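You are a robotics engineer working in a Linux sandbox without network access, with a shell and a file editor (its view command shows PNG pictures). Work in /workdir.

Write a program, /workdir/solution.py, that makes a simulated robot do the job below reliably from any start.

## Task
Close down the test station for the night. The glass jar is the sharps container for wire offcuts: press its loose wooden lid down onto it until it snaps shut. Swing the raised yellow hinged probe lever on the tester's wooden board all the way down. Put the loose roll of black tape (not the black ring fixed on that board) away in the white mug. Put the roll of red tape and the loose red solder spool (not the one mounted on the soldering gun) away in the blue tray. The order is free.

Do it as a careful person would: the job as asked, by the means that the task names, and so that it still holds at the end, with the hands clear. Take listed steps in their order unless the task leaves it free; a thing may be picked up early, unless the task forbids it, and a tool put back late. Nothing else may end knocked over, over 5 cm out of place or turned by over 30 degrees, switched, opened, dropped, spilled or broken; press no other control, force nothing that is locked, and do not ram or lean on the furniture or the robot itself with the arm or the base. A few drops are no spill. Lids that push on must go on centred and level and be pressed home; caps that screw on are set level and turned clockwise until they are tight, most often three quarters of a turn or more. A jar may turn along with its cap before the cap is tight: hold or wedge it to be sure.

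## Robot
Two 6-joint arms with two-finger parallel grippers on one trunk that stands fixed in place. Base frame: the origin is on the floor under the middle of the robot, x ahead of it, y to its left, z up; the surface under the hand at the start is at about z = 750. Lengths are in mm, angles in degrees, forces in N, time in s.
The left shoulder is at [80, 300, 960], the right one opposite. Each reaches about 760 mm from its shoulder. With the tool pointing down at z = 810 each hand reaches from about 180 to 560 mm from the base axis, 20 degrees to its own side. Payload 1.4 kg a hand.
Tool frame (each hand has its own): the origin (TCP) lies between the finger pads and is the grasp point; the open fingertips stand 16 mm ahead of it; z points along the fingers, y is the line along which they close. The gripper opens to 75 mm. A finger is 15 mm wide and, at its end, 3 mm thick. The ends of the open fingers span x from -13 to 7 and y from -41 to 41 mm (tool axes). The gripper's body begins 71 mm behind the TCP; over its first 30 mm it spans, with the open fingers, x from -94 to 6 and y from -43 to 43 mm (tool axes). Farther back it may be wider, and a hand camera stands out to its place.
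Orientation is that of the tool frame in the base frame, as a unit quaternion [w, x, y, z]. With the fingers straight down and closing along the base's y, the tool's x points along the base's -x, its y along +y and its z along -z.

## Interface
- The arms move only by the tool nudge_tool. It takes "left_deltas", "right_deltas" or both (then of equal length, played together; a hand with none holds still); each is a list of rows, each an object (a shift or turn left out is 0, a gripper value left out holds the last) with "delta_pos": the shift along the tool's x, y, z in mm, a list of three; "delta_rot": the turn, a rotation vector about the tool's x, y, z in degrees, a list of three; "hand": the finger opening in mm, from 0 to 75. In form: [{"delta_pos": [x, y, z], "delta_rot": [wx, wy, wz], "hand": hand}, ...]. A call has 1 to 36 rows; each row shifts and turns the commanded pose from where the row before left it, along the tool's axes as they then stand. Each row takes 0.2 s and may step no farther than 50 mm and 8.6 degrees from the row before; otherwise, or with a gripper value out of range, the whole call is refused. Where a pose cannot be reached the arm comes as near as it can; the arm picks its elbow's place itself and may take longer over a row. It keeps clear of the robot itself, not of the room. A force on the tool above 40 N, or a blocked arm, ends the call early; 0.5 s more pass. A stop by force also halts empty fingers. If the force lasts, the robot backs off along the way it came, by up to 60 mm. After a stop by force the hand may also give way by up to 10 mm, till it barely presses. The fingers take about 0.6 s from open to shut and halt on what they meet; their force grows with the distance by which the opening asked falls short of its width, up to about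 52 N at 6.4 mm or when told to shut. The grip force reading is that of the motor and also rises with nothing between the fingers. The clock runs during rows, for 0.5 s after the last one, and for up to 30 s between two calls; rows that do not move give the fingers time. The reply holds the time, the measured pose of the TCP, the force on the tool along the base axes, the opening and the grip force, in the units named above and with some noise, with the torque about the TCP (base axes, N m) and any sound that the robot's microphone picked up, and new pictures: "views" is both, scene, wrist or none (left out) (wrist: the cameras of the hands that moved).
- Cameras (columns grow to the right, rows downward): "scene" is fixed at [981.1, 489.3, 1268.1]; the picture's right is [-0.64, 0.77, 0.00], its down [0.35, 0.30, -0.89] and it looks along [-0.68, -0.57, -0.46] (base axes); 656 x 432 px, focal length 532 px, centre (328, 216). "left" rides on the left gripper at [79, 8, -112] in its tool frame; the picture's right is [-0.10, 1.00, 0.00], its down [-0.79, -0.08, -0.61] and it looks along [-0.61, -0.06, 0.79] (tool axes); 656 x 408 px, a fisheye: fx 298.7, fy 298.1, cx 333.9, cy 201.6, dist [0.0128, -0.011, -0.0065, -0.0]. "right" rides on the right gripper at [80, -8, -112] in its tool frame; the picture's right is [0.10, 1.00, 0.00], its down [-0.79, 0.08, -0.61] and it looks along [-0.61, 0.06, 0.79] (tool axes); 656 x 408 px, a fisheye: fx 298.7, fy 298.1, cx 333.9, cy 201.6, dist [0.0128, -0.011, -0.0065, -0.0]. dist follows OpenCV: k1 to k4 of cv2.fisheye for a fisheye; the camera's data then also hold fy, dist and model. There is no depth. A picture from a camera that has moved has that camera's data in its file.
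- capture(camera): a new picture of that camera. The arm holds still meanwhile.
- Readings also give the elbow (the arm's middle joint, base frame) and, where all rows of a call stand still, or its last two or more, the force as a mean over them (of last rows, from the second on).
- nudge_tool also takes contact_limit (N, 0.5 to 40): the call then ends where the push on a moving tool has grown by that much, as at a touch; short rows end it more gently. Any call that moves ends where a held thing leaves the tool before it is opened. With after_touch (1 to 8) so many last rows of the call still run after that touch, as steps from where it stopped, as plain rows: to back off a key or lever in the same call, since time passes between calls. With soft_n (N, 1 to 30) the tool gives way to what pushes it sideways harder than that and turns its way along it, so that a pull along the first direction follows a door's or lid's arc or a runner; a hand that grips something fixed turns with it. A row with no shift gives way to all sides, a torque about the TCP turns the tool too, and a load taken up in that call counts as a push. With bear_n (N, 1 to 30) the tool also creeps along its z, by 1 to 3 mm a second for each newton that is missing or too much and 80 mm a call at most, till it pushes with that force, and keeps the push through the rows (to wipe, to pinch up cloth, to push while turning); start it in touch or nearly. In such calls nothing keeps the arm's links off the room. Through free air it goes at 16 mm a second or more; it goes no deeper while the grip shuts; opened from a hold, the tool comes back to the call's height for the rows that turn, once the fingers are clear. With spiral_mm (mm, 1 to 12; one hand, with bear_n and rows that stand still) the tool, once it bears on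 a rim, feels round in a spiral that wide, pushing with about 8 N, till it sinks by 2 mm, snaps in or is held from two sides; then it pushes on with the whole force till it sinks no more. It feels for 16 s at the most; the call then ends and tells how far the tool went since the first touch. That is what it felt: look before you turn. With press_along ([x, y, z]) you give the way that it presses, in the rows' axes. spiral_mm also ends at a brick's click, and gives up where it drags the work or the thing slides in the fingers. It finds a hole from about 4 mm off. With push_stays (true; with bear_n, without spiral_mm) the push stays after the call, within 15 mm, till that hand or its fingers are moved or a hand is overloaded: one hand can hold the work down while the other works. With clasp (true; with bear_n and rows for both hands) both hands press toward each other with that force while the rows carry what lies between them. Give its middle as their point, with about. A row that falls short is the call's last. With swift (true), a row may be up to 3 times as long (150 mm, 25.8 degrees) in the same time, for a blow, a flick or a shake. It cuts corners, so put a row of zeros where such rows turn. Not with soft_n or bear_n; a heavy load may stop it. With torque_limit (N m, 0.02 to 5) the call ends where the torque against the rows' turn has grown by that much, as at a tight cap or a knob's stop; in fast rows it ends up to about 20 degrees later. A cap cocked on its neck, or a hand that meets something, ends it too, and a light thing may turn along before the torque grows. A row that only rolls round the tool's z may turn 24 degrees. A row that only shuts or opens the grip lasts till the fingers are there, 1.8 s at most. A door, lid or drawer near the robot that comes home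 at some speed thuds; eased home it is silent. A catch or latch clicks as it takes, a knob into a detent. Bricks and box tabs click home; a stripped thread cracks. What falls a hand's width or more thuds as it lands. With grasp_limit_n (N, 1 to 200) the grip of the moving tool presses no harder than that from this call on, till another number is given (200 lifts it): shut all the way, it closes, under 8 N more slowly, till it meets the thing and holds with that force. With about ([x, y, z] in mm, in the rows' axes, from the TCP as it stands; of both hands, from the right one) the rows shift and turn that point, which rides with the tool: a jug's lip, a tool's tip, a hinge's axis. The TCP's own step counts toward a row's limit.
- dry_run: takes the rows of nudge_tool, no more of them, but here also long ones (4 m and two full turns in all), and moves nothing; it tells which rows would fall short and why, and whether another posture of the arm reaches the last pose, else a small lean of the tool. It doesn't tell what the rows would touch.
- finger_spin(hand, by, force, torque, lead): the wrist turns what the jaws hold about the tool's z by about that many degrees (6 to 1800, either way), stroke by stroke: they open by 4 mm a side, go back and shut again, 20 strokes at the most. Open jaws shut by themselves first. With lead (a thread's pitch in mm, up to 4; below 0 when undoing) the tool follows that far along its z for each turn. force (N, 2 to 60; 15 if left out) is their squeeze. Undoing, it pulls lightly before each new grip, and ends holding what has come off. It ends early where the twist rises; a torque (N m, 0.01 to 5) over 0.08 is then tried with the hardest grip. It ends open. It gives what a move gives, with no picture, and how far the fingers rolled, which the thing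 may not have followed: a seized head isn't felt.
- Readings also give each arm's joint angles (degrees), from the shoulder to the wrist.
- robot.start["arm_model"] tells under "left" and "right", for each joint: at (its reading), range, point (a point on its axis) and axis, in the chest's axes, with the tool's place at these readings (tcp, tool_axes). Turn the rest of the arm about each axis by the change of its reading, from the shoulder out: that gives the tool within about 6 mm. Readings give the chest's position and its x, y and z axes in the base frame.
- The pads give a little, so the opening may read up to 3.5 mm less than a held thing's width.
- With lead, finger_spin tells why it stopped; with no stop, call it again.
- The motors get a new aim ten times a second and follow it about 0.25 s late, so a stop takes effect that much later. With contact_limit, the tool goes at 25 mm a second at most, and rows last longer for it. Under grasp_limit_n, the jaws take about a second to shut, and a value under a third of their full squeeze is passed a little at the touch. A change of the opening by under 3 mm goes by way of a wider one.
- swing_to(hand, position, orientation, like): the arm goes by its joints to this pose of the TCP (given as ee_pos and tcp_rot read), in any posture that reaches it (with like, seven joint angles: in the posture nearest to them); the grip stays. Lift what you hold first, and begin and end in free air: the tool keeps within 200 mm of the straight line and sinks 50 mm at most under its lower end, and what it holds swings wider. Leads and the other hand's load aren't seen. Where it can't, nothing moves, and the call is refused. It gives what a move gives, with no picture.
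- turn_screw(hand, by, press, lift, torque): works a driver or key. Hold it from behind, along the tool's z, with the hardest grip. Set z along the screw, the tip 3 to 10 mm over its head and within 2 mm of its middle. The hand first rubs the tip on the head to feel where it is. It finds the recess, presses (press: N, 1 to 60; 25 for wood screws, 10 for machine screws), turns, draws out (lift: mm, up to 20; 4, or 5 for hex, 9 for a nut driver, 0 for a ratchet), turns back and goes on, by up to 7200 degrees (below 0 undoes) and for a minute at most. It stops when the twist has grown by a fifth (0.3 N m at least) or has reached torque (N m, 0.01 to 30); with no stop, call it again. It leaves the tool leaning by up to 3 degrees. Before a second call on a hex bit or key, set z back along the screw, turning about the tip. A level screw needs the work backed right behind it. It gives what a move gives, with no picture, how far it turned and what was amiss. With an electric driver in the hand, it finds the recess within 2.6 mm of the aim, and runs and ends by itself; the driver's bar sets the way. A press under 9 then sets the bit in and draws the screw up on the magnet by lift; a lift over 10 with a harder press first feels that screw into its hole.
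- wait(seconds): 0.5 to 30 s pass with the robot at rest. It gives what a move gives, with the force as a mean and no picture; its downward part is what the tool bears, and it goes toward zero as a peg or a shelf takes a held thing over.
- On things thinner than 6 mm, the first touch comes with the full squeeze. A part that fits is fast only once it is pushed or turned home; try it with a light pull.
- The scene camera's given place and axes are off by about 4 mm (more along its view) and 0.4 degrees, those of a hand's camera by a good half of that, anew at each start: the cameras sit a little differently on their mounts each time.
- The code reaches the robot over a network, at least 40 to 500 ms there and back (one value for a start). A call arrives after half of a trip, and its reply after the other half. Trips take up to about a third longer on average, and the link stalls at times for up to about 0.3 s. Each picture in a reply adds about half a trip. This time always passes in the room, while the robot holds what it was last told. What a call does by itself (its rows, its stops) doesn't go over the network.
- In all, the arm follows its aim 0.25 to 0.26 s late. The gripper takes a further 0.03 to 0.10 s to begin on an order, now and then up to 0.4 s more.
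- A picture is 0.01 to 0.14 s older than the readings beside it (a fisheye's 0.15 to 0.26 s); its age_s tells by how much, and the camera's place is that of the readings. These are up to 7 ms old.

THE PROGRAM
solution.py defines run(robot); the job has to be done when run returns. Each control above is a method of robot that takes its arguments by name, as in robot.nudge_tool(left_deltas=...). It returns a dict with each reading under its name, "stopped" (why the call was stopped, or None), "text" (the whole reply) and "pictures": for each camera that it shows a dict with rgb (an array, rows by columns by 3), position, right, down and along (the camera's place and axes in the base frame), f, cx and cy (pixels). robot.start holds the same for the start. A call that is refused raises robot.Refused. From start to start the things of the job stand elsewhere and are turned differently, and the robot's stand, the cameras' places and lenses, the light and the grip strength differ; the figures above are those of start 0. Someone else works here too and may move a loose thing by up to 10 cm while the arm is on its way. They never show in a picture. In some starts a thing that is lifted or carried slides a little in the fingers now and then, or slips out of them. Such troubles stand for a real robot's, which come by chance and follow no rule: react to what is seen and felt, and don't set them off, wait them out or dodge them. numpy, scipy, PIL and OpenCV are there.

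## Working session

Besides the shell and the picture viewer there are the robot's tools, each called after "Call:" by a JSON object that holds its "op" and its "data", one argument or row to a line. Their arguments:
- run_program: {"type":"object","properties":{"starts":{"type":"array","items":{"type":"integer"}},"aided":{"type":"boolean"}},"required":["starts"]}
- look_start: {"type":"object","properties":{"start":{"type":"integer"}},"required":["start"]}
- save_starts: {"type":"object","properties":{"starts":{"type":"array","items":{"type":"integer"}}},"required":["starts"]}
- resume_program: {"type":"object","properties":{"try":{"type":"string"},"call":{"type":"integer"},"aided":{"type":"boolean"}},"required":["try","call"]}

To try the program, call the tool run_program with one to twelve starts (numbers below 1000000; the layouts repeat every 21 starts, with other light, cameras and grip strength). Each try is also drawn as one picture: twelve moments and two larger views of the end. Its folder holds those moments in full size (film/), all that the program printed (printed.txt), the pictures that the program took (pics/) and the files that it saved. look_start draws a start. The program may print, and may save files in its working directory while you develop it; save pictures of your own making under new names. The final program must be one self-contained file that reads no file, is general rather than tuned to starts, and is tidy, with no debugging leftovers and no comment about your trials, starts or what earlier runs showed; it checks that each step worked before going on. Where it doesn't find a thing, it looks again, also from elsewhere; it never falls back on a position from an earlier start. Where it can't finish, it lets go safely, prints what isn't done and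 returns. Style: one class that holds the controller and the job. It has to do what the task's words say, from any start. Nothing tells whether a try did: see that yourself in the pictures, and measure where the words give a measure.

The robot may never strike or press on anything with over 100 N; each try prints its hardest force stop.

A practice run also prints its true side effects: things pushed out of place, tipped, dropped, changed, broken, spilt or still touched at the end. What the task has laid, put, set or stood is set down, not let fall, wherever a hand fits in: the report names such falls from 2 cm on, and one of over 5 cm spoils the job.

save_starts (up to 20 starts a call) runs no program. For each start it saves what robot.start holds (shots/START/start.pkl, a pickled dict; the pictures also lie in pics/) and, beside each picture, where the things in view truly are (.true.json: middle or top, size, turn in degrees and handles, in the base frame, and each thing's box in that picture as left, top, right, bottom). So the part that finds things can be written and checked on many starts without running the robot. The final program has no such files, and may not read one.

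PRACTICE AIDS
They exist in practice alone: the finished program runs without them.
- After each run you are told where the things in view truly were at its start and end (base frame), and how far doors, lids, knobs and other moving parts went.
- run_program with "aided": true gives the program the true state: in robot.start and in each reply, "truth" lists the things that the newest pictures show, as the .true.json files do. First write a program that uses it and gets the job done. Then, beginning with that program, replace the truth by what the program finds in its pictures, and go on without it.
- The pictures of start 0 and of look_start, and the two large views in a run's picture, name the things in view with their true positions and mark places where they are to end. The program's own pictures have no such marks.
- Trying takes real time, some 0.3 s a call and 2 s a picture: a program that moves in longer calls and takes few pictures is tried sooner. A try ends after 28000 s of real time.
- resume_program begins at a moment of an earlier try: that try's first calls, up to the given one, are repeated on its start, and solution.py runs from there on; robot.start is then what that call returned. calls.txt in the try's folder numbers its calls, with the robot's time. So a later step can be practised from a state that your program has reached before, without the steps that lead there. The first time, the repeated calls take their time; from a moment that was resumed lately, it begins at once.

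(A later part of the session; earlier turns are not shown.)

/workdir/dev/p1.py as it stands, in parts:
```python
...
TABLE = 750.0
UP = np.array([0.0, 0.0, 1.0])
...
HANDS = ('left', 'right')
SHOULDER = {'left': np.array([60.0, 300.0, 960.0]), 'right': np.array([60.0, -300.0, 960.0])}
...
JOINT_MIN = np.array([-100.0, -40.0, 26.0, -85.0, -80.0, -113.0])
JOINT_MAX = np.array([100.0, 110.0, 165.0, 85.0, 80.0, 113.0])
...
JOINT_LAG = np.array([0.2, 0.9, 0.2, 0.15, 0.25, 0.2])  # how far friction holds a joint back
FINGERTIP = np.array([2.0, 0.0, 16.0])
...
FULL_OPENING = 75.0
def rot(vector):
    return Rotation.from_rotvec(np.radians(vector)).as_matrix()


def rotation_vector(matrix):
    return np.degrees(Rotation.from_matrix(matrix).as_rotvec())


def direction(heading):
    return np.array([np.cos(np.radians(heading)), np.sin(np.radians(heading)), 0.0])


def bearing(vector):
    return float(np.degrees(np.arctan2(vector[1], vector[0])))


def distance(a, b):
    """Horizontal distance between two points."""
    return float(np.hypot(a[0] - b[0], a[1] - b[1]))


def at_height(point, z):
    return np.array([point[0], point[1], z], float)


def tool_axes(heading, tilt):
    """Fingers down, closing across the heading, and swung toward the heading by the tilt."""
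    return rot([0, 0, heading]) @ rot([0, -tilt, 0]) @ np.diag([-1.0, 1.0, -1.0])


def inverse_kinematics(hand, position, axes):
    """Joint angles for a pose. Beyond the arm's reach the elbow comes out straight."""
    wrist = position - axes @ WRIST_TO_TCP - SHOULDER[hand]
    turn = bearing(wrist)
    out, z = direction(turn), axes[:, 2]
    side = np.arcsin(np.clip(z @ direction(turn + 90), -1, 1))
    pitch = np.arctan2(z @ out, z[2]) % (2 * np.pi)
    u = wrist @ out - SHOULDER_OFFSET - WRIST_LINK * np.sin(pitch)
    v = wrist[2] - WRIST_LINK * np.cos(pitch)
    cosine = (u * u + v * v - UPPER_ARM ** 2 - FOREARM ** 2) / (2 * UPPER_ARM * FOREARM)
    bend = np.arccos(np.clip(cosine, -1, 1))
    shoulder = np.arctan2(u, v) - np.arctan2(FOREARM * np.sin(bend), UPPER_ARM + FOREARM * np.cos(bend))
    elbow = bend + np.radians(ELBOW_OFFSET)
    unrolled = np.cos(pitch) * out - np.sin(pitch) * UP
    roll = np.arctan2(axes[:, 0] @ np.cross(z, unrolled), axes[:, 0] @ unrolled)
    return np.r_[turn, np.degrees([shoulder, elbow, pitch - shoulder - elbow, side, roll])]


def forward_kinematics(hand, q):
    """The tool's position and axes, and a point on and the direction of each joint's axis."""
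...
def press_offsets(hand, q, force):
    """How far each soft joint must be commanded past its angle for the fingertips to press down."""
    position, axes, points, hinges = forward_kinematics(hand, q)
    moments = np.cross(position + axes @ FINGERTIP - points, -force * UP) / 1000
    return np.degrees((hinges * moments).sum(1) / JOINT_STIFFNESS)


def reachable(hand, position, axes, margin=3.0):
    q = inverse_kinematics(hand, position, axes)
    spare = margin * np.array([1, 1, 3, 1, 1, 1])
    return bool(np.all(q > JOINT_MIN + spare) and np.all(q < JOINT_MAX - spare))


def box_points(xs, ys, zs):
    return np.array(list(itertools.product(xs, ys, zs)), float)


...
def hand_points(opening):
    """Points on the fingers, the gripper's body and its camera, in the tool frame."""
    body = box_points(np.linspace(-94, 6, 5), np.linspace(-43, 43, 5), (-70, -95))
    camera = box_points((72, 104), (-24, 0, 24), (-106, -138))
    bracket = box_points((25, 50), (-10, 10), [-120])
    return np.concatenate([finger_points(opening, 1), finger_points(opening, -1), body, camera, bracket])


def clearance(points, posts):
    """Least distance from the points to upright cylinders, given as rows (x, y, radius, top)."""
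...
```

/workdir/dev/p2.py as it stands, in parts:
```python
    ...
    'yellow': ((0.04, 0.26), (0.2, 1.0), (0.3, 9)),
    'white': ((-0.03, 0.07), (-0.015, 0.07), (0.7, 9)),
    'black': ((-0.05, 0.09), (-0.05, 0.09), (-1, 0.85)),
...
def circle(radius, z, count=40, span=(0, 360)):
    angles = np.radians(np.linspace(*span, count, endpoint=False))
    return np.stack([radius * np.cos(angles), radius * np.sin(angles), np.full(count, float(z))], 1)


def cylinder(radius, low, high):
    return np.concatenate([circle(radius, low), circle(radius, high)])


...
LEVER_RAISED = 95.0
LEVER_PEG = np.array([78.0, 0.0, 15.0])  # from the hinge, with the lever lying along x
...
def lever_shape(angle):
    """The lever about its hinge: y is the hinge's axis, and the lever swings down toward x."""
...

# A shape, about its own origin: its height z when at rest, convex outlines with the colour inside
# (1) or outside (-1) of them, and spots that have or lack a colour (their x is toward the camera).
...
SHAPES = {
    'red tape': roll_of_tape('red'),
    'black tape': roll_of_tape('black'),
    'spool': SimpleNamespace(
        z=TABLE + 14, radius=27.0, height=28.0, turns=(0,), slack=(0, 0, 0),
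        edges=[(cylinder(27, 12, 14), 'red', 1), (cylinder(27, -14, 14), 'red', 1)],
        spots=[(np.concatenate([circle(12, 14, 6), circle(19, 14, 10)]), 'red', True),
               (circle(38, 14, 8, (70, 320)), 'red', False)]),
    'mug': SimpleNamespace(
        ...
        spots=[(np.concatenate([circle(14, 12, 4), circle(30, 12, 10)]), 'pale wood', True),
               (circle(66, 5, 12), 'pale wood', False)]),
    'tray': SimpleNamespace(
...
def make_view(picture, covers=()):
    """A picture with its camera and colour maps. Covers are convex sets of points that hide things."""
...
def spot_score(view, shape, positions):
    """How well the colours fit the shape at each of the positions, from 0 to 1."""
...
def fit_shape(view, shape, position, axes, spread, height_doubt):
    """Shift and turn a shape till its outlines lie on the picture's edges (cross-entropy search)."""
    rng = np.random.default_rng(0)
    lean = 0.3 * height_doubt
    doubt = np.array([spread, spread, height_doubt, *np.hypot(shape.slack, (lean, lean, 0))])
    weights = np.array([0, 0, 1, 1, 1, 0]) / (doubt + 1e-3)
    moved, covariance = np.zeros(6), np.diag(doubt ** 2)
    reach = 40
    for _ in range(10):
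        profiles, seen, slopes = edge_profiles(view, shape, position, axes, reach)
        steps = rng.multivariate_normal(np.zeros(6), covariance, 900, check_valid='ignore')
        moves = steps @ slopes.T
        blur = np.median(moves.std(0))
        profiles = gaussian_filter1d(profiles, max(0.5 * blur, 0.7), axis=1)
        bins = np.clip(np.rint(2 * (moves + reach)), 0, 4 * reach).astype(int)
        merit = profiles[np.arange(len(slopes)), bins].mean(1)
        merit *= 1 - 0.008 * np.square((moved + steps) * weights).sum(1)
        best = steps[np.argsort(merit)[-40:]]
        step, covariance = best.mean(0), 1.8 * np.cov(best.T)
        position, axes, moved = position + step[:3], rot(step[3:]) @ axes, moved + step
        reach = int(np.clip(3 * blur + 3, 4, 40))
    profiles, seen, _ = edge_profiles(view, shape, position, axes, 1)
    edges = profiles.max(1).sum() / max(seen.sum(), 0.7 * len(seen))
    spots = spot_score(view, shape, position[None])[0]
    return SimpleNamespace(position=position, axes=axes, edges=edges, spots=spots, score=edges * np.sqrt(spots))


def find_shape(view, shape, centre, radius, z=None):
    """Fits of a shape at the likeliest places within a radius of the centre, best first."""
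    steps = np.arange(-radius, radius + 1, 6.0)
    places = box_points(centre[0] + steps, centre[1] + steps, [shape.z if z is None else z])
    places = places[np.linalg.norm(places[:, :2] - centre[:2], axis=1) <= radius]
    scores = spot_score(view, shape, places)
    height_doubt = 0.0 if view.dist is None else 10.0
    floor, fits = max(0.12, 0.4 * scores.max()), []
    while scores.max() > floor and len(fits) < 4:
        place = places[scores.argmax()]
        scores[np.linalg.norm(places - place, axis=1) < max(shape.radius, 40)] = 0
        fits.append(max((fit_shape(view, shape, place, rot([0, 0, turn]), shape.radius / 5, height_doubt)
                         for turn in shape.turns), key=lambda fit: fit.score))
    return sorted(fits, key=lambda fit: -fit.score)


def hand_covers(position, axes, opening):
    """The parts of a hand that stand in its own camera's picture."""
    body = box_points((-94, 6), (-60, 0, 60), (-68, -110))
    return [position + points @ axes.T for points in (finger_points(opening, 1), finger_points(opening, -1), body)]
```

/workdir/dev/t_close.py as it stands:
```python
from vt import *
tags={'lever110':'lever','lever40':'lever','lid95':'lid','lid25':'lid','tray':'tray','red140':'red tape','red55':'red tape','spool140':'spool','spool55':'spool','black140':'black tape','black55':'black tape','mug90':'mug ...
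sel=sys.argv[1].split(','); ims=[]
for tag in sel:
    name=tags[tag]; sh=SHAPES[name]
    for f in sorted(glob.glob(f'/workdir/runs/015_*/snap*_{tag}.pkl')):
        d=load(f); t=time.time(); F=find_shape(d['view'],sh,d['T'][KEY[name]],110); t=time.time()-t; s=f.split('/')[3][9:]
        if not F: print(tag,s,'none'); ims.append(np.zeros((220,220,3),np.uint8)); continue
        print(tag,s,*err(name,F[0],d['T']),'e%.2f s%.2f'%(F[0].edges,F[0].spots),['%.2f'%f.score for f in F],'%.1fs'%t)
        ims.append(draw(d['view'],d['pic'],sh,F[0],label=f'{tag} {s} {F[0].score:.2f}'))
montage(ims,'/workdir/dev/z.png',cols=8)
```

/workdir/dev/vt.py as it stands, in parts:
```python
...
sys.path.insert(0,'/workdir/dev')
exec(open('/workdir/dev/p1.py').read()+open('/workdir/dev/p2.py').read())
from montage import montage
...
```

View /workdir/dev/z.png

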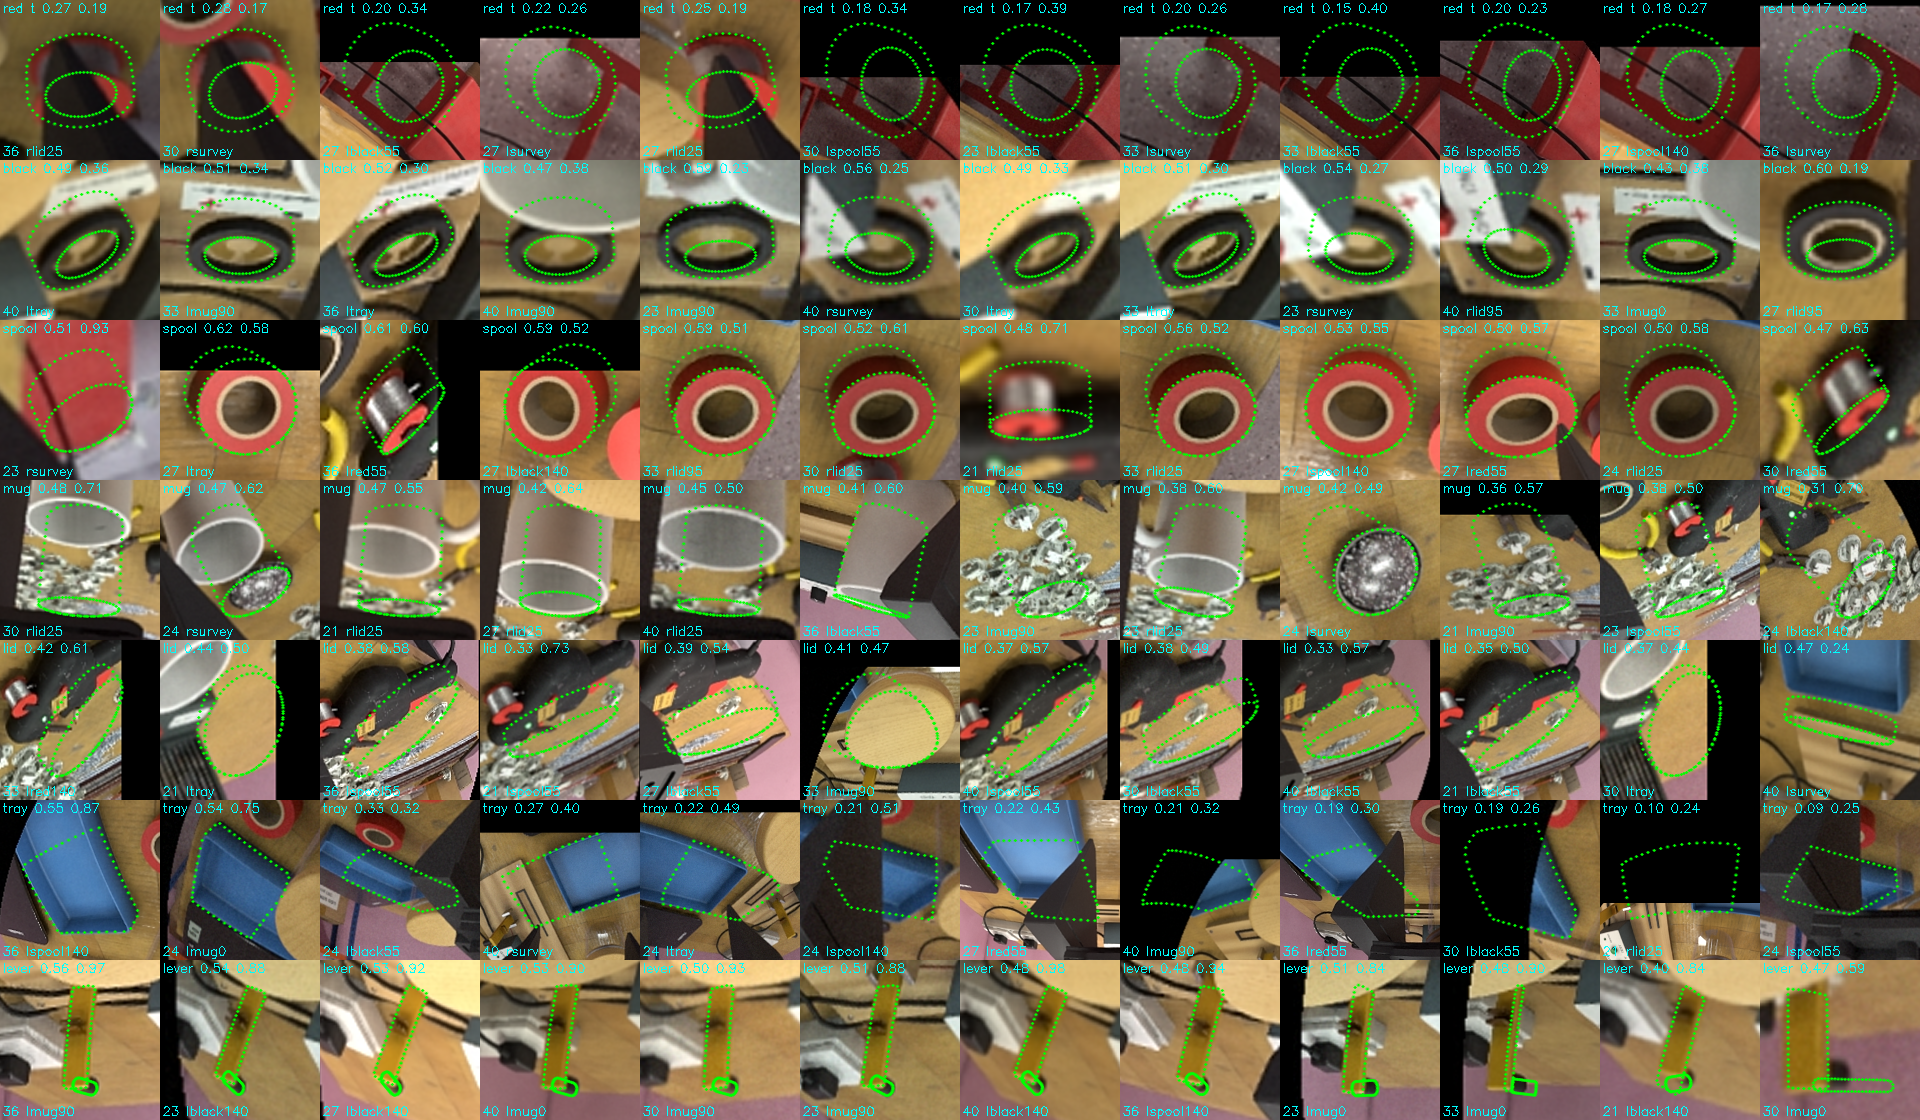

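```bash
cd /workdir/dev; python3 - <<'E'
s=open('p2.py').read()
s=s.replace("""spots=[(np.concatenate([circle(12, 14, 6), circle(19, 14, 10)]), 'red', True),
""","""spots=[(circle(9, 14, 6), 'red', True), (circle(19, 14, 10), 'red', True),
""")
s=s.replace("(circle(66, 5, 12), 'pale wood', False)]","(circle(66, 12, 10, (50, 339)), 'pale wood', False)]")
s=s.replace("'white': ((-0.03, 0.07), (-0.015, 0.07), (0.7, 9))","'white': ((-0.03, 0.07), (-0.015, 0.07), (0.6, 9))")
s=s.replace("""    edges = profiles.max(1).sum() / max(seen.sum(), 0.7 * len(seen))
    spots = spot_score(view, shape, position[None])[0]
    return SimpleNamespace(position=position, axes=axes, edges=edges, spots=spots, score=edges * np.sqrt(spots))
""","""    edges = profiles.max(1).sum() / max(seen.sum(), 0.55 * len(seen))
    spots = spot_score(view, shape, position[None])[0]
    return SimpleNamespace(position=position, axes=axes, edges=edges, spots=spots, score=edges * np.sqrt(spots))
""")
s=s.replace("""def find_shape(view, shape, centre, radius, z=None):
    \"\"\"Fits of a shape at the likeliest places within a radius of the centre, best first.\"\"\"
    steps = np.arange(-radius, radius + 1, 6.0)
    places = box_points(centre[0] + steps, centre[1] + steps, [shape.z if z is None else z])
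    places = places[np.linalg.norm(places[:, :2] - centre[:2], axis=1) <= radius]
    scores = spot_score(view, shape, places)
""","""def find_shape(view, shape, centre, radius):
    \"\"\"Fits of a shape at the likeliest places within a radius of the centre, best first.
    Places seen at a grazing angle are left out.\"\"\"
    steps = np.arange(-radius, radius + 1, 6.0)
    places = box_points(centre[0] + steps, centre[1] + steps, [shape.z])
    steep = np.linalg.norm(places[:, :2] - view.position[:2], axis=1) < 2.6 * (view.position[2] - TABLE)
    places = places[steep & (np.linalg.norm(places[:, :2] - centre[:2], axis=1) <= radius)]
    if len(places) == 0:
        return []
    scores = spot_score(view, shape, places)
""")
open('p2.py','w').write(s)
E
cat > p3.py <<'E'

# ---------------------------------------------------------------------------- the job

WORK_AREA = np.array([450.0, 0.0, TABLE]), 420.0  # middle and radius of the table within reach
# Where a hand goes to look over the table: x, y toward its own side, z, heading inward, tilt.
LOOKOUTS = ((350, 190, 1040, 15, 16), (330, 90, 990, 25, 0), (480, 170, 1000, 20, 28), (330, 330, 1010, -10, 10))
REST = np.array([300.0, 330.0, 980.0])
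TRAVEL_HEIGHT = 925.0
SURE, LIKELY = 0.44, 0.33  # least score of a new find, and of a thing seen again where it was
GRASP_POINT = np.array([-0.5, 0.0, 7.0])  # in the tool frame: on the axis of a held roll or spool
TRAY_FLOOR = 3.5
ATTEMPTS = 5


class Station:
    """Drives the robot and does the job. A step that goes wrong raises RuntimeError and is tried again."""

    def __init__(self, robot):
        self.robot = robot
        self.state = robot.start
        self.aim = {hand: self.pose(hand) for hand in HANDS}  # where each tool is meant to be
        self.told = dict(self.aim)  # the pose that its motors were given for that
        self.sag = {hand: np.zeros(6) for hand in HANDS}
        self.resting = set()
        self.sounds = []
        self.things = {}  # the latest fit of each thing
        self.held = None
        self.done = set()

    # ------------------------------------------------------------------ moving

    def pose(self, hand):
        w, x, y, z = self.state[hand + '_tcp_rot']
        return np.array(self.state[hand + '_ee_pos'], float), Rotation.from_quat([x, y, z, w]).as_matrix()

    def opening(self, hand):
        return self.state[hand + '_grip_width']

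    def nudge(self, hand, rows, **options):
        """Play rows on one arm. If it is stopped, take its pose afresh and raise."""
        for first in range(0, len(rows), 36):
            self.state = self.robot.nudge_tool(**{hand + '_deltas': rows[first:first + 36]}, **options)
            lines = self.state['text'].splitlines()
            self.sounds += [line for line in lines if line.startswith('heard')]
            trouble = self.state['stopped'] or next((line for line in lines if 'out of reach' in line), None)
            if trouble:
                self.aim[hand] = self.told[hand] = self.pose(hand)
                raise RuntimeError(trouble)

    def rows_to(self, hand, position, axes):
        """Rows that take the commanded pose to a new one."""
        start, start_axes = self.told[hand]
        shift, turn = position - start, rotation_vector(start_axes.T @ axes)
        count = int(max(np.linalg.norm(shift) / 48, np.linalg.norm(turn) / 8.4)) + 1
        self.told[hand] = position, axes
        return [{'delta_pos': (shift @ start_axes @ rot(turn * i / count) / count).tolist(),
                 'delta_rot': (turn / count).tolist()} for i in range(count)]

    def follow(self, hand, poses, step=28.0, press=0.0):
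        """Go through poses along straight lines, within the joints' limits and allowing for their
        friction and sag; press adds a downward force. Returns the joints' error at the end."""
        self.resting.discard(hand)
        last, rows = inverse_kinematics(hand, *self.pose(hand)), []
        for pose in poses:
            for position, axes in poses_between(self.aim[hand], pose, step):
                q = np.clip(inverse_kinematics(hand, position, axes), JOINT_MIN, JOINT_MAX)
                lead = JOINT_LAG * np.tanh((q - last) / 0.15) + press_offsets(hand, q, press)
                rows += self.rows_to(hand, *forward_kinematics(hand, q + lead - self.sag[hand])[:2])
                last = q
            self.aim[hand] = pose
        self.nudge(hand, rows)
        return inverse_kinematics(hand, *self.pose(hand)) - last

    def move(self, hand, position, axes=None, **options):
        return self.follow(hand, [(position, self.aim[hand][1] if axes is None else axes)], **options)

    def settle(self, hand, position, axes=None, step=14.0, within=1.5):
        """Move through free air and correct till the tool is there."""
        for _ in range(4):
            self.sag[hand] += 0.6 * np.clip(self.move(hand, position, axes, step=step), -1.5, 1.5)
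            if np.linalg.norm((self.pose(hand)[0] - position) * [1, 1, 0.6]) < within:
                break

    def travel(self, hand, position, axes):
        """Go to a pose over the top of everything on the table, with the other arm out of the way."""
        for other in set(HANDS) - self.resting - {hand}:
            self.rest(other)
        self.cross(hand, position, axes)

    def cross(self, hand, position, axes):
        start, start_axes = self.aim[hand]
        self.follow(hand, [(at_height(start, max(start[2], TRAVEL_HEIGHT)), start_axes),
                           (at_height(position, max(position[2], TRAVEL_HEIGHT)), axes), (position, axes)])

    def rest(self, hand):
        if hand not in self.resting:
            self.cross(hand, REST * [1, np.sign(SHOULDER[hand][1]), 1], tool_axes(0, 10))
            self.resting.add(hand)

    def grip(self, hand, opening, force=200):
        self.nudge(hand, [{'hand': float(opening)}], grasp_limit_n=force)
        return self.opening(hand)

    def fingertip(self, hand):
        position, axes = self.pose(hand)
        return position + axes @ FINGERTIP

    def bear(self, hand, spot, force):
        """Press down with the fingertips at the height where they are, while going to a spot."""
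        tip = at_height(spot, self.fingertip(hand)[2])
        self.move(hand, tip - self.aim[hand][1] @ FINGERTIP, step=2.0, press=force)

    # ------------------------------------------------------------------ seeing

    def view(self, camera):
        picture = self.robot.capture(camera=camera)['pictures'][camera]
        if camera == 'scene':
            return make_view(picture)
        covers = hand_covers(*self.pose(camera), self.opening(camera))
        if self.held:
            shape = SHAPES[self.held.name]
            position, axes = self.held_pose()
            covers.append(position + cylinder(shape.radius, -shape.height / 2, shape.height / 2) @ axes.T)
        return make_view(picture, covers)

    def look(self, camera):
        """Take a picture and bring the things up to date; returns those seen in it. Each camera and
        posture errs in its own way, so things out of sight are shifted along with those in sight."""
        view, seen = self.view(camera), {}
        for name, shape in SHAPES.items():
            if self.held and name == self.held.name:
                continue
            known = self.things.get(name)
            fits = find_shape(view, shape, *((known.position, 125.0) if known else WORK_AREA))
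            fits = [fit for fit in fits
                    if fit.score > (LIKELY if known and distance(fit.position, known.position) < 35 else SURE)]
            if fits:
                seen[name] = fits[0]
        shifts = [(fit.position - self.things[name].position) * [1, 1, 0] for name, fit in seen.items()
                  if name in self.things and distance(fit.position, self.things[name].position) < 40]
        if shifts:
            for fit in self.things.values():
                fit.position = fit.position + np.median(shifts, 0)
        self.things.update(seen)
        return seen

    def survey(self, names):
        """Look from one place after another till the things are found; tells whether they all are."""
        for (x, y, z, heading, tilt), hand in itertools.product(LOOKOUTS, HANDS[::-1]):
            if all(name in self.things for name in names):
                return True
            side = np.sign(SHOULDER[hand][1])
            self.travel(hand, np.array([x, side * y, z], float), tool_axes(-side * heading, tilt))
            self.look(hand)
            if hand == 'left' and not all(name in self.things for name in names):
                self.rest(hand)
                self.look('scene')
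        return all(name in self.things for name in names)

    def locate(self, name):
        if not self.survey([name]):
            raise RuntimeError(f'the {name} is not to be seen')
        return self.things[name]

    def sight(self, hand, name):
        """See a thing with the hand's camera, or else forget where it was."""
        fit = self.look(hand).get(name)
        if fit is None:
            self.things.pop(name, None)
            raise RuntimeError(f'the {name} is not where it was')
        return fit

    def close_in(self, hand, name, axes, goal, backs):
        """Come up along the fingers' line to where goal(fit) wants the tool, looking again from each
        distance back. Returns the last fit; raises if the thing is being moved."""
        fit = self.things[name]
        for back in backs:
            for _ in range(3):
                expected = goal(fit)
                self.settle(hand, expected - back * axes[:, 2], axes)
                fit = self.sight(hand, name)
                off = np.linalg.norm(goal(fit) - expected)
                if off > 30:
                    raise RuntimeError(f'the {name} has been moved')
                if off < 3 + 0.15 * back:
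                    break
        return fit

    # ------------------------------------------------------------------ keeping clear

    def posts(self, without=()):
        """The things as upright cylinders (x, y, radius, top)."""
        posts = []
        for name, fit in self.things.items():
            shape = SHAPES[name]
            if name in without:
                continue
            if name == 'tray':
                posts += [(x, y, 2.0, TABLE + shape.height) for x, y, _ in fit.position + TRAY_RIM @ fit.axes.T]
            elif name == 'lid':
                posts.append((*fit.position[:2], shape.radius, TABLE + (101 if name in self.done else shape.height)))
            else:
                posts.append((*fit.position[:2], shape.radius, TABLE + shape.height))
        return np.array(posts).reshape(-1, 4)

    def crowding(self, points, posts):
        """A cost for coming near the posts, or where the mug's handle may be."""
        cost = max(0.0, 20 - clearance(points, posts)) ** 2 / 6
        if 'mug' in self.things:
            handle = np.array([[*self.things['mug'].position[:2], 77.0, TABLE + 85]])
            cost += 0.4 * max(0.0, 10 - clearance(points, handle))
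        return cost

    def stance(self, hands, heading, point, offset, tilts, stray=0):
        """A hand and tool axes, as near as may be to the heading and the first tilt, that reach a
        point with the offset in the tool frame and can draw back from it."""
        for aside, tilt, hand in itertools.product(sorted(range(-stray, stray + 1, 10), key=abs), tilts, hands):
            axes = tool_axes(heading + aside, tilt)
            position = point - axes @ offset
            if all(reachable(hand, position + shift, axes) for shift in (12 * UP, -60 * axes[:, 2])):
                return hand, axes
        raise RuntimeError('it is out of reach')

    def nearest_hands(self, point):
        return sorted(HANDS, key=lambda hand: distance(point, SHOULDER[hand]))

    # ------------------------------------------------------------------ the lid

    def lid_slope(self, fits):
        """The level direction toward the lid's low side, and its tilt, from several views of it."""
        normal = np.mean([fit.axes[:, 2] for fit in fits], 0)
        return direction(bearing(normal)), np.degrees(np.arctan2(np.hypot(*normal[:2]), normal[2]))

    def close_lid(self):
        lid = self.locate('lid')
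        for hand in HANDS:
            self.rest(hand)
        fits = [lid] + [fit for fit in find_shape(self.view('scene'), SHAPES['lid'], lid.position, 60)[:1]
                        if fit.score > SURE]
        low, tilt = self.lid_slope(fits)
        hands = self.nearest_hands(lid.position)
        if tilt > 6:
            hand, axes = self.stance(hands, bearing(low), lid_edge(lid, low), FINGERTIP, range(20, 42, 3), 40)
            self.grip(hand, 0)
            self.travel(hand, lid_edge(lid, low) - axes @ FINGERTIP - 90 * axes[:, 2], axes)
            fits[0] = self.sight(hand, 'lid')
            self.centre_lid(hand, axes, *self.lid_slope(fits))
            hands = [hand] + hands
        self.press_lid(hands)

    def centre_lid(self, hand, axes, low, tilt):
        """A lid that hangs askew in the jar's mouth jams when pressed. Tip it level by its high edge,
        then draw it across the rim till it drops in."""
        def goal(fit):
            return lid_edge(fit, low) + HOOK_OVERHANG * -low - axes @ FINGERTIP

        lid = self.close_in(hand, 'lid', axes, goal, (35, 10))
        self.settle(hand, goal(lid) + 5 * UP, step=4.0, within=1.0)
        level = goal(lid) + tilt / 19 * (-6.5 * low - 12 * UP)
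        self.follow(hand, [(goal(lid), axes), (level, axes)], step=2.5)
        spot = level + axes @ FINGERTIP
        for _ in range(2):
            self.bear(hand, spot, 4.5)
        start = self.fingertip(hand)
        for drawn in np.arange(2.0, 22.0, 2.0):
            tip = self.fingertip(hand)
            if tip[2] < min(start[2], spot[2] + 2) - 5 or (tip - start) @ low > 10:
                break
            self.bear(hand, spot + drawn * low, 4.5)
        self.move(hand, self.pose(hand)[0] + 30 * UP - 8 * low, step=8.0)

    def press_lid(self, hands):
        """Press on the lid's middle till it snaps."""
        def goal(fit):
            return fit.position + 12.5 * UP - axes @ (FINGERTIP + [5, 0, 0])

        lid = self.things['lid']
        hand, axes = self.stance(hands[:1], bearing(lid.position - SHOULDER[hands[0]]), lid.position + 20 * UP,
                                 FINGERTIP, range(16, 50, 3))
        self.grip(hand, 0)
        self.travel(hand, goal(lid) - 70 * axes[:, 2], axes)
        lid = self.sight(hand, 'lid')
        if self.lid_slope([lid])[1] > 12:
            raise RuntimeError('the lid is still askew')
        lid = self.close_in(hand, 'lid', axes, goal, [25])
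        self.follow(hand, [(goal(lid) + 8 * UP, axes), (goal(lid), axes)], step=5.0)
        for force in (5, 10, 15, 22, 28):
            self.bear(hand, goal(lid) + axes @ FINGERTIP, force)
            if force >= 15 and any('snap' in sound for sound in self.sounds):
                break
        self.bear(hand, goal(lid) + axes @ FINGERTIP, 0)
        self.move(hand, goal(lid) - 80 * axes[:, 2], step=14.0)
        lid = self.sight(hand, 'lid')
        if not any('snap' in sound for sound in self.sounds) or self.lid_slope([lid])[1] > 10:
            raise RuntimeError('the lid has not snapped shut')

    # ------------------------------------------------------------------ the lever

    def lower_lever(self):
        """Hold the lever by its peg and guide it down along its arc."""
        def peg(fit, angle):
            return fit.position + rot([0, 0, bearing(fit.axes[:, 0])]) @ rot([0, -angle, 0]) @ LEVER_PEG

        def goal(fit):
            return fit.position + fit.axes @ rot([0, -LEVER_RAISED, 0]) @ LEVER_PEG - axes @ hold

        def stance(hands):
            return self.stance(hands, bearing(-lever.axes[:, 0]), peg(lever, LEVER_RAISED), hold, range(14, 42, 3), 20)

        hold = np.array([1.0, 0.0, 6.0])
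        lever = self.locate('lever')
        hand, axes = stance(self.nearest_hands(lever.position))
        self.grip(hand, 42)
        self.travel(hand, goal(lever) - 80 * axes[:, 2] + 25 * lever.axes[:, 0], axes)
        lever = self.sight(hand, 'lever')
        hand, axes = stance([hand])
        lever = self.close_in(hand, 'lever', axes, goal, [30])
        start = goal(lever)
        self.settle(hand, start, step=8.0, within=2.0)
        if not 7 < self.grip(hand, 0, force=10) < 24:
            raise RuntimeError('the fingers missed the lever')
        self.follow(hand, [(start + peg(lever, angle) - peg(lever, LEVER_RAISED), axes)
                           for angle in range(90, -7, -5)], step=8.0)
        self.grip(hand, 36)
        self.move(hand, self.aim[hand][0] + 110 * UP + 20 * lever.axes[:, 0], step=16.0)
        view = self.view(hand)
        down, raised = (fit_shape(view, lever_shape(angle), lever.position, lever.axes, 8.0, 6.0).edges
                        for angle in (0, LEVER_RAISED))
        if down < max(raised, 0.3):
            raise RuntimeError('the lever is not down')

    # ------------------------------------------------------------------ putting things away

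    def held_pose(self):
        position, axes = self.pose(self.held.hand)
        return position + axes @ self.held.offset, axes @ self.held.turn

    def grasp_position(self, name, centre, axes):
        """Where the tool takes a thing with that centre: its fingertips just clear of the table."""
        lowest = axes @ (FINGERTIP + [5, 0, 0])
        return at_height(centre - axes @ GRASP_POINT, centre[2] - SHAPES[name].height / 2 + 3 - lowest[2])

    def tray_places(self, name, hand, tilt):
        """(cost, position, axes) of the ways to set a thing down in the tray."""
        tray, shape, posts = self.things['tray'], SHAPES[name], self.posts(without=[name])
        fingers = hand_points(2 * shape.radius + 10)
        for x, y in itertools.product((-44, 44), (0, -14, 14)):
            centre = tray.position + tray.axes @ [x, y, TRAY_FLOOR + (shape.height - SHAPES['tray'].height) / 2]
            for aside in range(-60, 61, 20):
                axes = tool_axes(bearing(centre - SHOULDER[hand]) + aside, tilt)
                position = self.grasp_position(name, centre, axes)
                if reachable(hand, position, axes) and reachable(hand, position + 55 * UP, axes):
                    points = np.r_[position + fingers @ axes.T, centre + circle(shape.radius, -shape.height / 2, 16)]
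                    yield self.crowding(points, posts) + 0.04 * abs(aside) + 0.2 * abs(y), position, axes

    def plan_pick(self, name, into, hands):
        """The hand and tool axes that take a thing with most room, and also reach where it goes."""
        centre, posts, fingers = self.things[name].position, self.posts(without=[name]), hand_points(FULL_OPENING)
        plans = []
        for hand, tilt in itertools.product(hands, range(12, 45, 4)):
            if into == 'tray':
                onward = min((cost for cost, _, _ in self.tray_places(name, hand, tilt)), default=np.inf)
            else:
                onward = 0.04 * distance(self.things[into].position, SHOULDER[hand]) - 0.15 * tilt
            for aside in range(-75, 76, 15):
                axes = tool_axes(bearing(centre - SHOULDER[hand]) + aside, tilt)
                position = self.grasp_position(name, centre, axes)
                if all(reachable(hand, position + shift, axes) for shift in (0, 45 * UP, -110 * axes[:, 2])):
                    points = np.concatenate([position + (fingers - [0, 0, back]) @ axes.T for back in (0, 20, 45)])
                    cost = self.crowding(points, posts) + onward + 0.3 * tilt + 0.05 * abs(aside)
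                    plans.append((cost + 0.02 * distance(centre, SHOULDER[hand]), hand, tilt, axes))
        plans = [plan for plan in plans if np.isfinite(plan[0])]
        if not plans:
            raise RuntimeError(f'the {name} is out of reach')
        return min(plans, key=lambda plan: plan[0])[1:]

    def pick(self, name, into):
        def goal(fit):
            return self.grasp_position(name, fit.position, axes)

        fit = self.locate(name)
        self.locate(into)
        hand, tilt, axes = self.plan_pick(name, into, HANDS)
        self.grip(hand, FULL_OPENING)
        for _ in range(3):
            expected = fit.position.copy()
            self.travel(hand, goal(fit) - 150 * axes[:, 2], axes)
            fit = self.sight(hand, name)
            before = axes
            hand, tilt, axes = self.plan_pick(name, into, [hand])
            if distance(fit.position, expected) < 40 and np.linalg.norm(rotation_vector(before.T @ axes)) < 20:
                break
        self.move(hand, goal(fit) - 110 * axes[:, 2], axes)
        fit = self.close_in(hand, name, axes, goal, [40])
        self.move(hand, goal(fit), step=7.0)
        if abs(self.grip(hand, 0) - 2 * SHAPES[name].radius + 3) > 8:
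            raise RuntimeError(f'the fingers missed the {name}')
        self.held = SimpleNamespace(name=name, hand=hand, tilt=tilt, taken=self.aim[hand], turn=axes.T @ fit.axes,
                                    offset=(fit.position - goal(fit)) @ axes)
        del self.things[name]
        self.move(hand, goal(fit) + 45 * UP, step=12.0)
        self.check_hold()

    def check_hold(self):
        if self.opening(self.held.hand) < 12:
            raise RuntimeError(f'the {self.held.name} has slipped out')

    def carry(self, position, axes):
        """Take the held thing to a pose by the lowest way that is clear, in case it slips."""
        hand, shape, posts = self.held.hand, SHAPES[self.held.name], self.posts()
        load = self.held.offset + cylinder(shape.radius, -shape.height / 2, shape.height / 2)[::3] @ self.held.turn.T
        points = np.r_[hand_points(2 * shape.radius), load]

        def room(poses):
            return min(clearance(where + points @ how.T, posts) for where, how in poses)

        start, start_axes = self.aim[hand]
        middle, middle_axes = poses_between((start, start_axes), (position, axes), count=2)[0]
        across = direction(bearing(position - start) + 90)
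        for rise, swerve in itertools.product(range(0, 140, 10), (0, 15, -15, 30, -30)):
            z = max(start[2], position[2]) + rise
            way = [(at_height(start, z), start_axes), (at_height(middle + swerve * across, z), middle_axes),
                   (at_height(position, z), axes)]
            needed = min(14.0, room(way[:1]), room(way[2:])) - 1
            if room(poses_between(*way[:2], 15) + poses_between(*way[1:], 15)) > max(needed, 4):
                break
        self.follow(hand, way + [(position, axes)], step=20.0)
        self.check_hold()

    def release(self):
        hand = self.held.hand
        self.grip(hand, min(self.opening(hand) + 12, FULL_OPENING))
        self.held = None

    def put_in_tray(self, name):
        def place():
            places = list(self.tray_places(name, hand, self.held.tilt))
            if not places:
                raise RuntimeError('the tray is out of reach')
            return min(places, key=lambda way: way[0] + 0.05 * distance(way[1], self.aim[hand][0]))[1:]

        self.locate(name)
        self.locate('tray')
        if self.in_tray(name):
            return
        self.pick(name, 'tray')
        hand = self.held.hand
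        position, axes = place()
        for _ in range(3):
            self.carry(position + 50 * UP, axes)
            self.sight(hand, 'tray')
            expected = position
            position, axes = place()
            if distance(position, expected) < 20:
                break
        self.settle(hand, position + 32 * UP, axes, within=3.0)
        self.move(hand, position - 3 * UP, step=6.0)
        self.check_hold()
        centre = self.held_pose()[0]
        self.release()
        self.things[name] = SimpleNamespace(position=centre, axes=np.eye(3))
        self.follow(hand, [(position + 40 * UP, axes), (position + 40 * UP - 110 * axes[:, 2], axes)], step=16.0)
        self.sight(hand, name)
        if not self.in_tray(name):
            raise RuntimeError(f'the {name} is not in the tray')

    def in_tray(self, name):
        tray, thing = self.things['tray'], self.things[name]
        x, y, _ = (thing.position - tray.position) @ tray.axes
        return abs(x) < 72 and abs(y) < 42

    def put_in_mug(self, name):
        """The hand does not fit into the mug: it lets go with its fingertips just over the rim."""
        def stance(mug):
            tilts = range(self.held.tilt, 60, 2)
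            return self.stance([hand], bearing(mug.position - SHOULDER[hand]), mouth(mug) + 36 * UP,
                               self.held.offset, tilts)[1]

        def mouth(mug):
            return mug.position + mug.axes[:, 2] * SHAPES['mug'].height / 2

        def goal(mug):
            lowest = axes @ (FINGERTIP + [5, 0, 0])
            return at_height(mouth(mug) - axes @ self.held.offset, mouth(mug)[2] + 2 - lowest[2])

        self.pick(name, 'mug')
        hand = self.held.hand
        mug = self.locate('mug')
        for _ in range(4):
            axes, expected = stance(mug), mouth(mug)
            self.carry(goal(mug) + 28 * UP, axes)
            mug = self.sight(hand, 'mug')
            if distance(mouth(mug), expected) < 12:
                break
        for height in (20, 10):
            self.see_held()
            self.settle(hand, goal(mug) + height * UP, step=8.0)
            mug = self.sight(hand, 'mug')
        self.move(hand, goal(mug), step=4.0)
        self.check_hold()
        self.release()
        self.follow(hand, [(goal_z, axes) for goal_z in (self.aim[hand][0] + 25 * UP,
                                                         self.aim[hand][0] + 25 * UP - 90 * axes[:, 2])], step=14.0)
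        if name in self.look(hand):
            raise RuntimeError(f'the {name} is not in the mug')

    def see_held(self):
        """See how the held thing now lies in the fingers."""
        hand = self.held.hand
        position, axes = self.pose(hand)
        picture = self.robot.capture(camera=hand)['pictures'][hand]
        view = make_view(picture, hand_covers(position, axes, self.opening(hand)))
        fit = fit_shape(view, SHAPES[self.held.name], *self.held_pose(), 4.0, 6.0)
        if fit.edges > LIKELY:
            self.held.offset, self.held.turn = (fit.position - position) @ axes, axes.T @ fit.axes

    # ------------------------------------------------------------------ the whole job

    def recover(self):
        """After a step went wrong: put back what is held, let go and draw the hands back."""
        if self.held and self.opening(self.held.hand) > 12:
            position, axes = self.held.taken
            self.carry(position + 45 * UP, axes)
            self.move(self.held.hand, position, step=7.0)
            self.release()
        self.held = None
        for hand in set(HANDS) - self.resting:
            if self.opening(hand) > 4:
                self.grip(hand, min(self.opening(hand) + 25, FULL_OPENING))
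            position, axes = self.aim[hand]
            if position[2] < TRAVEL_HEIGHT:
                self.follow(hand, [(position + 25 * UP, axes), (position + 25 * UP - 50 * axes[:, 2], axes)], step=14.0)

    def attempt(self, label, step, *arguments):
        try:
            step(*arguments)
            return True
        except (RuntimeError, self.robot.Refused) as trouble:
            print(f'{label}: {trouble}')
            return False

    def close_down(self):
        steps = {'lid': (self.close_lid,), 'lever': (self.lower_lever,),
                 'red tape': (self.put_in_tray, 'red tape'), 'spool': (self.put_in_tray, 'spool'),
                 'black tape': (self.put_in_mug, 'black tape')}
        self.attempt('survey', self.survey, list(SHAPES))
        for name, step in steps.items():
            for _ in range(ATTEMPTS):
                if self.attempt(name, *step):
                    self.done.add(name)
                    break
                self.attempt('recovery', self.recover)
        for hand in HANDS:
            self.attempt('rest', self.rest, hand)
        undone = [name for name in steps if name not in self.done]
        print('Not done: ' + ', '.join(undone) if undone else 'The test station is closed down.')


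def run(robot):
    Station(robot).close_down()
E
python3 - <<'E'
s=open('/workdir/dev/p1.py').read()
s=s.replace('''def inverse_kinematics(''','''def poses_between(start, end, step=None, count=None):
    """Poses along the straight way from one pose to another, the last of them the end."""
    shift, turn = end[0] - start[0], rotation_vector(start[1].T @ end[1])
    count = count or int(max(np.linalg.norm(shift) / step, np.linalg.norm(turn) / 5.5)) + 1
    return [(start[0] + shift * share, start[1] @ rot(turn * share)) for share in np.arange(1, count + 1) / count]


def inverse_kinematics(''',1)
open('/workdir/dev/p1.py','w').write(s)
s=open('/workdir/dev/p2.py').read()
s=s.replace('''# A shape, about its own origin''','''def lid_edge(lid, low):
    """The point of the lid's top edge that lies opposite the level direction low."""
    normal = lid.axes[:, 2]
    down = low - (low @ normal) * normal
    return lid.position + 12 * normal - 44.3 * down / np.linalg.norm(down)


HOOK_OVERHANG = 0.5
TRAY_RIM = np.r_[box_points(np.linspace(-93, 93, 19), (-63, 63), [0]), box_points((-93, 93), np.linspace(-53, 53, 11), [0])]

# A shape, about its own origin''')
open('/workdir/dev/p2.py','w').write(s)
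E
cat > hook.py <<'E'


import pickle, time
np.set_printoptions(precision=1,suppress=True,linewidth=170)
class Dev(Station):
    n=0
    def log(s,*a):
        with open('log.txt','a') as f: print(f"[{s.state['clock']:.0f}]",*a,file=f)
    def __init__(s,robot):
        super().__init__(robot); cap=robot.capture; outer=s
        class R:
            def __getattr__(_,k): return getattr(robot,k)
            def capture(_,camera):
                r=cap(camera=camera); outer.n+=1
                d={'pic':r['pictures'][camera],'cam':camera,'tag':outer.tag,'state':{k:v for k,v in outer.state.items() if k not in('pictures','truth','arm_model')},'truth':r.get('truth',[]),'held':outer.held and dict(vars(outer.held)),'things':{k:dict(vars(v)) for k,v in outer.things.items()}}
                pickle.dump(d,open(f'snap_{outer.n:03d}_{camera}.pkl','wb')); outer.truth=r.get('truth',[]); return r
        s.robot=R(); s.tag=''
    def nudge(s,hand,rows,**o):
        try: super().nudge(hand,rows,**o)
        finally:
            import sys; f=sys._getframe(1); names=[]
            while f and len(names)<5: names.append(f.f_code.co_name); f=f.f_back
            p,R=s.pose(hand); keys=('clock','_ee_pos','_tcp_rot','_contact_force','_mean force','_ft_torque','_grip_width','_grasp_force','_joint angles','_elbow','chest','joints allow')
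            s.log('/'.join(n for n in names[::-1] if n not in('follow','move','attempt','close_down','run','nudge')),hand[0],len(rows),'aim',s.aim[hand][0],'err',p-s.aim[hand][0],'F',np.array(s.state[hand+'_contact_force']),'w',s.opening(hand),[l for l in s.state['text'].split('\n') if not any(k in l.split(':')[0] for k in keys)] or '')
    def look(s,cam):
        seen=super().look(cam); s.log(f'LOOK {s.n}',cam,*[f'{k}{v.position}{v.score:.2f}'+(f' n{100*v.axes[:2,2]}' if k=='lid' else '') for k,v in seen.items()]); return seen
    def attempt(s,label,step,*a):
        s.tag=label; s.log('=====',label); r=super().attempt(label,step,*a); s.log('=====',label,r); return r
    def plan_pick(s,name,into,hands):
        t=time.process_time(); r=super().plan_pick(name,into,hands); p=s.grasp_position(name,s.things[name].position,r[2])
        s.log('PLAN',r[0],'tilt',r[1],'head %.0f'%bearing(-r[2][:,0]),'clear %.0f'%clearance(p+hand_points(75)@r[2].T,s.posts([name])),'%.1fs'%(time.process_time()-t)); return r
    def see_held(s):
        o=s.held.offset; super().see_held(); s.log('HELD',s.n,o,s.held.offset)
def run(robot):
    Dev(robot).close_down()
E
cat > mk.sh <<'E'
#!/bin/bash
cd /workdir/dev; cat p1.py p2.py p3.py "$@" > /workdir/solution.py; python3 -m pyflakes /workdir/solution.py 2>/dev/null; python3 -m py_compile /workdir/solution.py
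E
./mk.sh hook.py; python3 t_close.py lid25,mug0,lever40,lever110 | cut -c1-90
```

```text
lid25 21 [-0.4  7.1  3.2] [16.8  2.7] e0.58 s0.58 ['0.44', '0.37', '0.14', '0.05'] 0.1s
lid25 23 [-3.9  4.2  7.9] [17.1 -7.1] e0.57 s0.57 ['0.43', '0.35', '0.19', '0.07'] 0.1s
lid25 24 [-0.2 -2.6 -2.9] [19.8 -1.4] e0.60 s0.52 ['0.43', '0.41', '0.12', '0.07'] 0.1s
lid25 27 [-0.4 14.4 10.1] [ 14.9 -17.1] e0.54 s0.57 ['0.41', '0.18', '0.18', '0.07'] 0.1s
lid25 30 [ 0.4 -3.  -3.3] [20.5  0.6] e0.64 s0.49 ['0.45', '0.16', '0.14', '0.06'] 0.1s
lid25 33 [-0.1  4.  -1.8] [ 19.3 -11.6] e0.60 s0.51 ['0.43', '0.43', '0.22', '0.08'] 0.1s
lid25 36 [-0.9 -0.6 -2. ] [19.7 -1.3] e0.52 s0.50 ['0.37', '0.18', '0.07', '0.04'] 0.1s
lid25 40 [ 1.2 13.8  5.8] [15.7 -7.5] e0.56 s0.61 ['0.44', '0.40', '0.07', '0.06'] 0.1s
mug0 21 [ 0.1 -0.4  4.3]  e0.61 s0.94 ['0.59', '0.58', '0.58', '0.26'] 0.1s
mug0 23 [ 1.6 -3.7  9.6]  e0.58 s0.58 ['0.45', '0.45', '0.44', '0.44'] 0.1s
mug0 24 [  2.6 -13.1   2.8]  e0.65 s0.68 ['0.54', '0.54', '0.54', '0.15'] 0.1s
mug0 27 [ 0.4  3.5 -0.8]  e0.58 s0.74 ['0.50', '0.48', '0.41', '0.06'] 0.1s
mug0 30 [0.4 1.1 0.6]  e0.59 s0.73 ['0.50', '0.50', '0.40', '0.31'] 0.1s
mug0 33 [-3.9 -4.9  2.2]  e0.58 s0.75 ['0.50', '0.50', '0.50', '0.50'] 0.1s
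mug0 36 [ -2.  -10.7  16.2]  e0.60 s0.82 ['0.55', '0.54', '0.54', '0.38'] 0.1s
mug0 40 [ 6.  -6.6  6.5]  e0.56 s0.90 ['0.53', '0.51', '0.29', '0.15'] 0.1s
lever40 21 [ 6.2 -2.1 -3.6] 0.9 e0.51 s0.95 ['0.50', '0.37'] 0.4s
lever40 23 [ 3.  -0.4  2.4] 0.8 e0.52 s0.93 ['0.50', '0.48'] 0.4s
lever40 24 [ 4.4 -6.9 -7.5] 2.3 e0.50 s0.89 ['0.48', '0.39'] 0.4s
lever40 27 [14.7  8.6  3.3] -2.1 e0.53 s0.98 ['0.53', '0.51'] 0.4s
lever40 30 [ 0.6 -4.6 -5. ] 0.5 e0.54 s1.00 ['0.54', '0.43'] 0.4s
lever40 33 [ 9.4 -0.6 -3.8] -1.2 e0.54 s0.85 ['0.50', '0.43', '0.39'] 0.6s
lever40 36 [ 5.4 -5.6 -3.6] -0.8 e0.52 s0.89 ['0.49', '0.44'] 0.4s
lever40 40 [13.7  0.5 -1. ] -1.0 e0.52 s0.94 ['0.51', '0.41'] 0.4s
lever110 21 [4.4 3.  1.7] 1.4 e0.53 s0.97 ['0.52', '0.44'] 0.4s
lever110 23 [5.3 0.7 0.7] -2.0 e0.53 s0.99 ['0.52'] 0.2s
lever110 24 [ 2.  -9.4 -8.7] 1.9 e0.52 s0.93 ['0.50', '0.32', '0.22'] 0.6s
lever110 27 [19.5 12.3  3. ] -2.5 e0.57 s0.99 ['0.56', '0.47', '0.27'] 0.6s
lever110 30 [-5.8 -3.1  0.5] 0.1 e0.57 s0.99 ['0.57'] 0.2s
lever110 33 [3.8 3.9 0.5] -0.9 e0.59 s0.97 ['0.58', '0.48'] 0.4s
lever110 36 [ 0.3 -2.7 -0.6] -0.8 e0.52 s0.97 ['0.51', '0.51'] 0.4s
lever110 40 [14.7  4.2 -2.6] -0.6 e0.56 s1.00 ['0.56', '0.51'] 0.4s
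```

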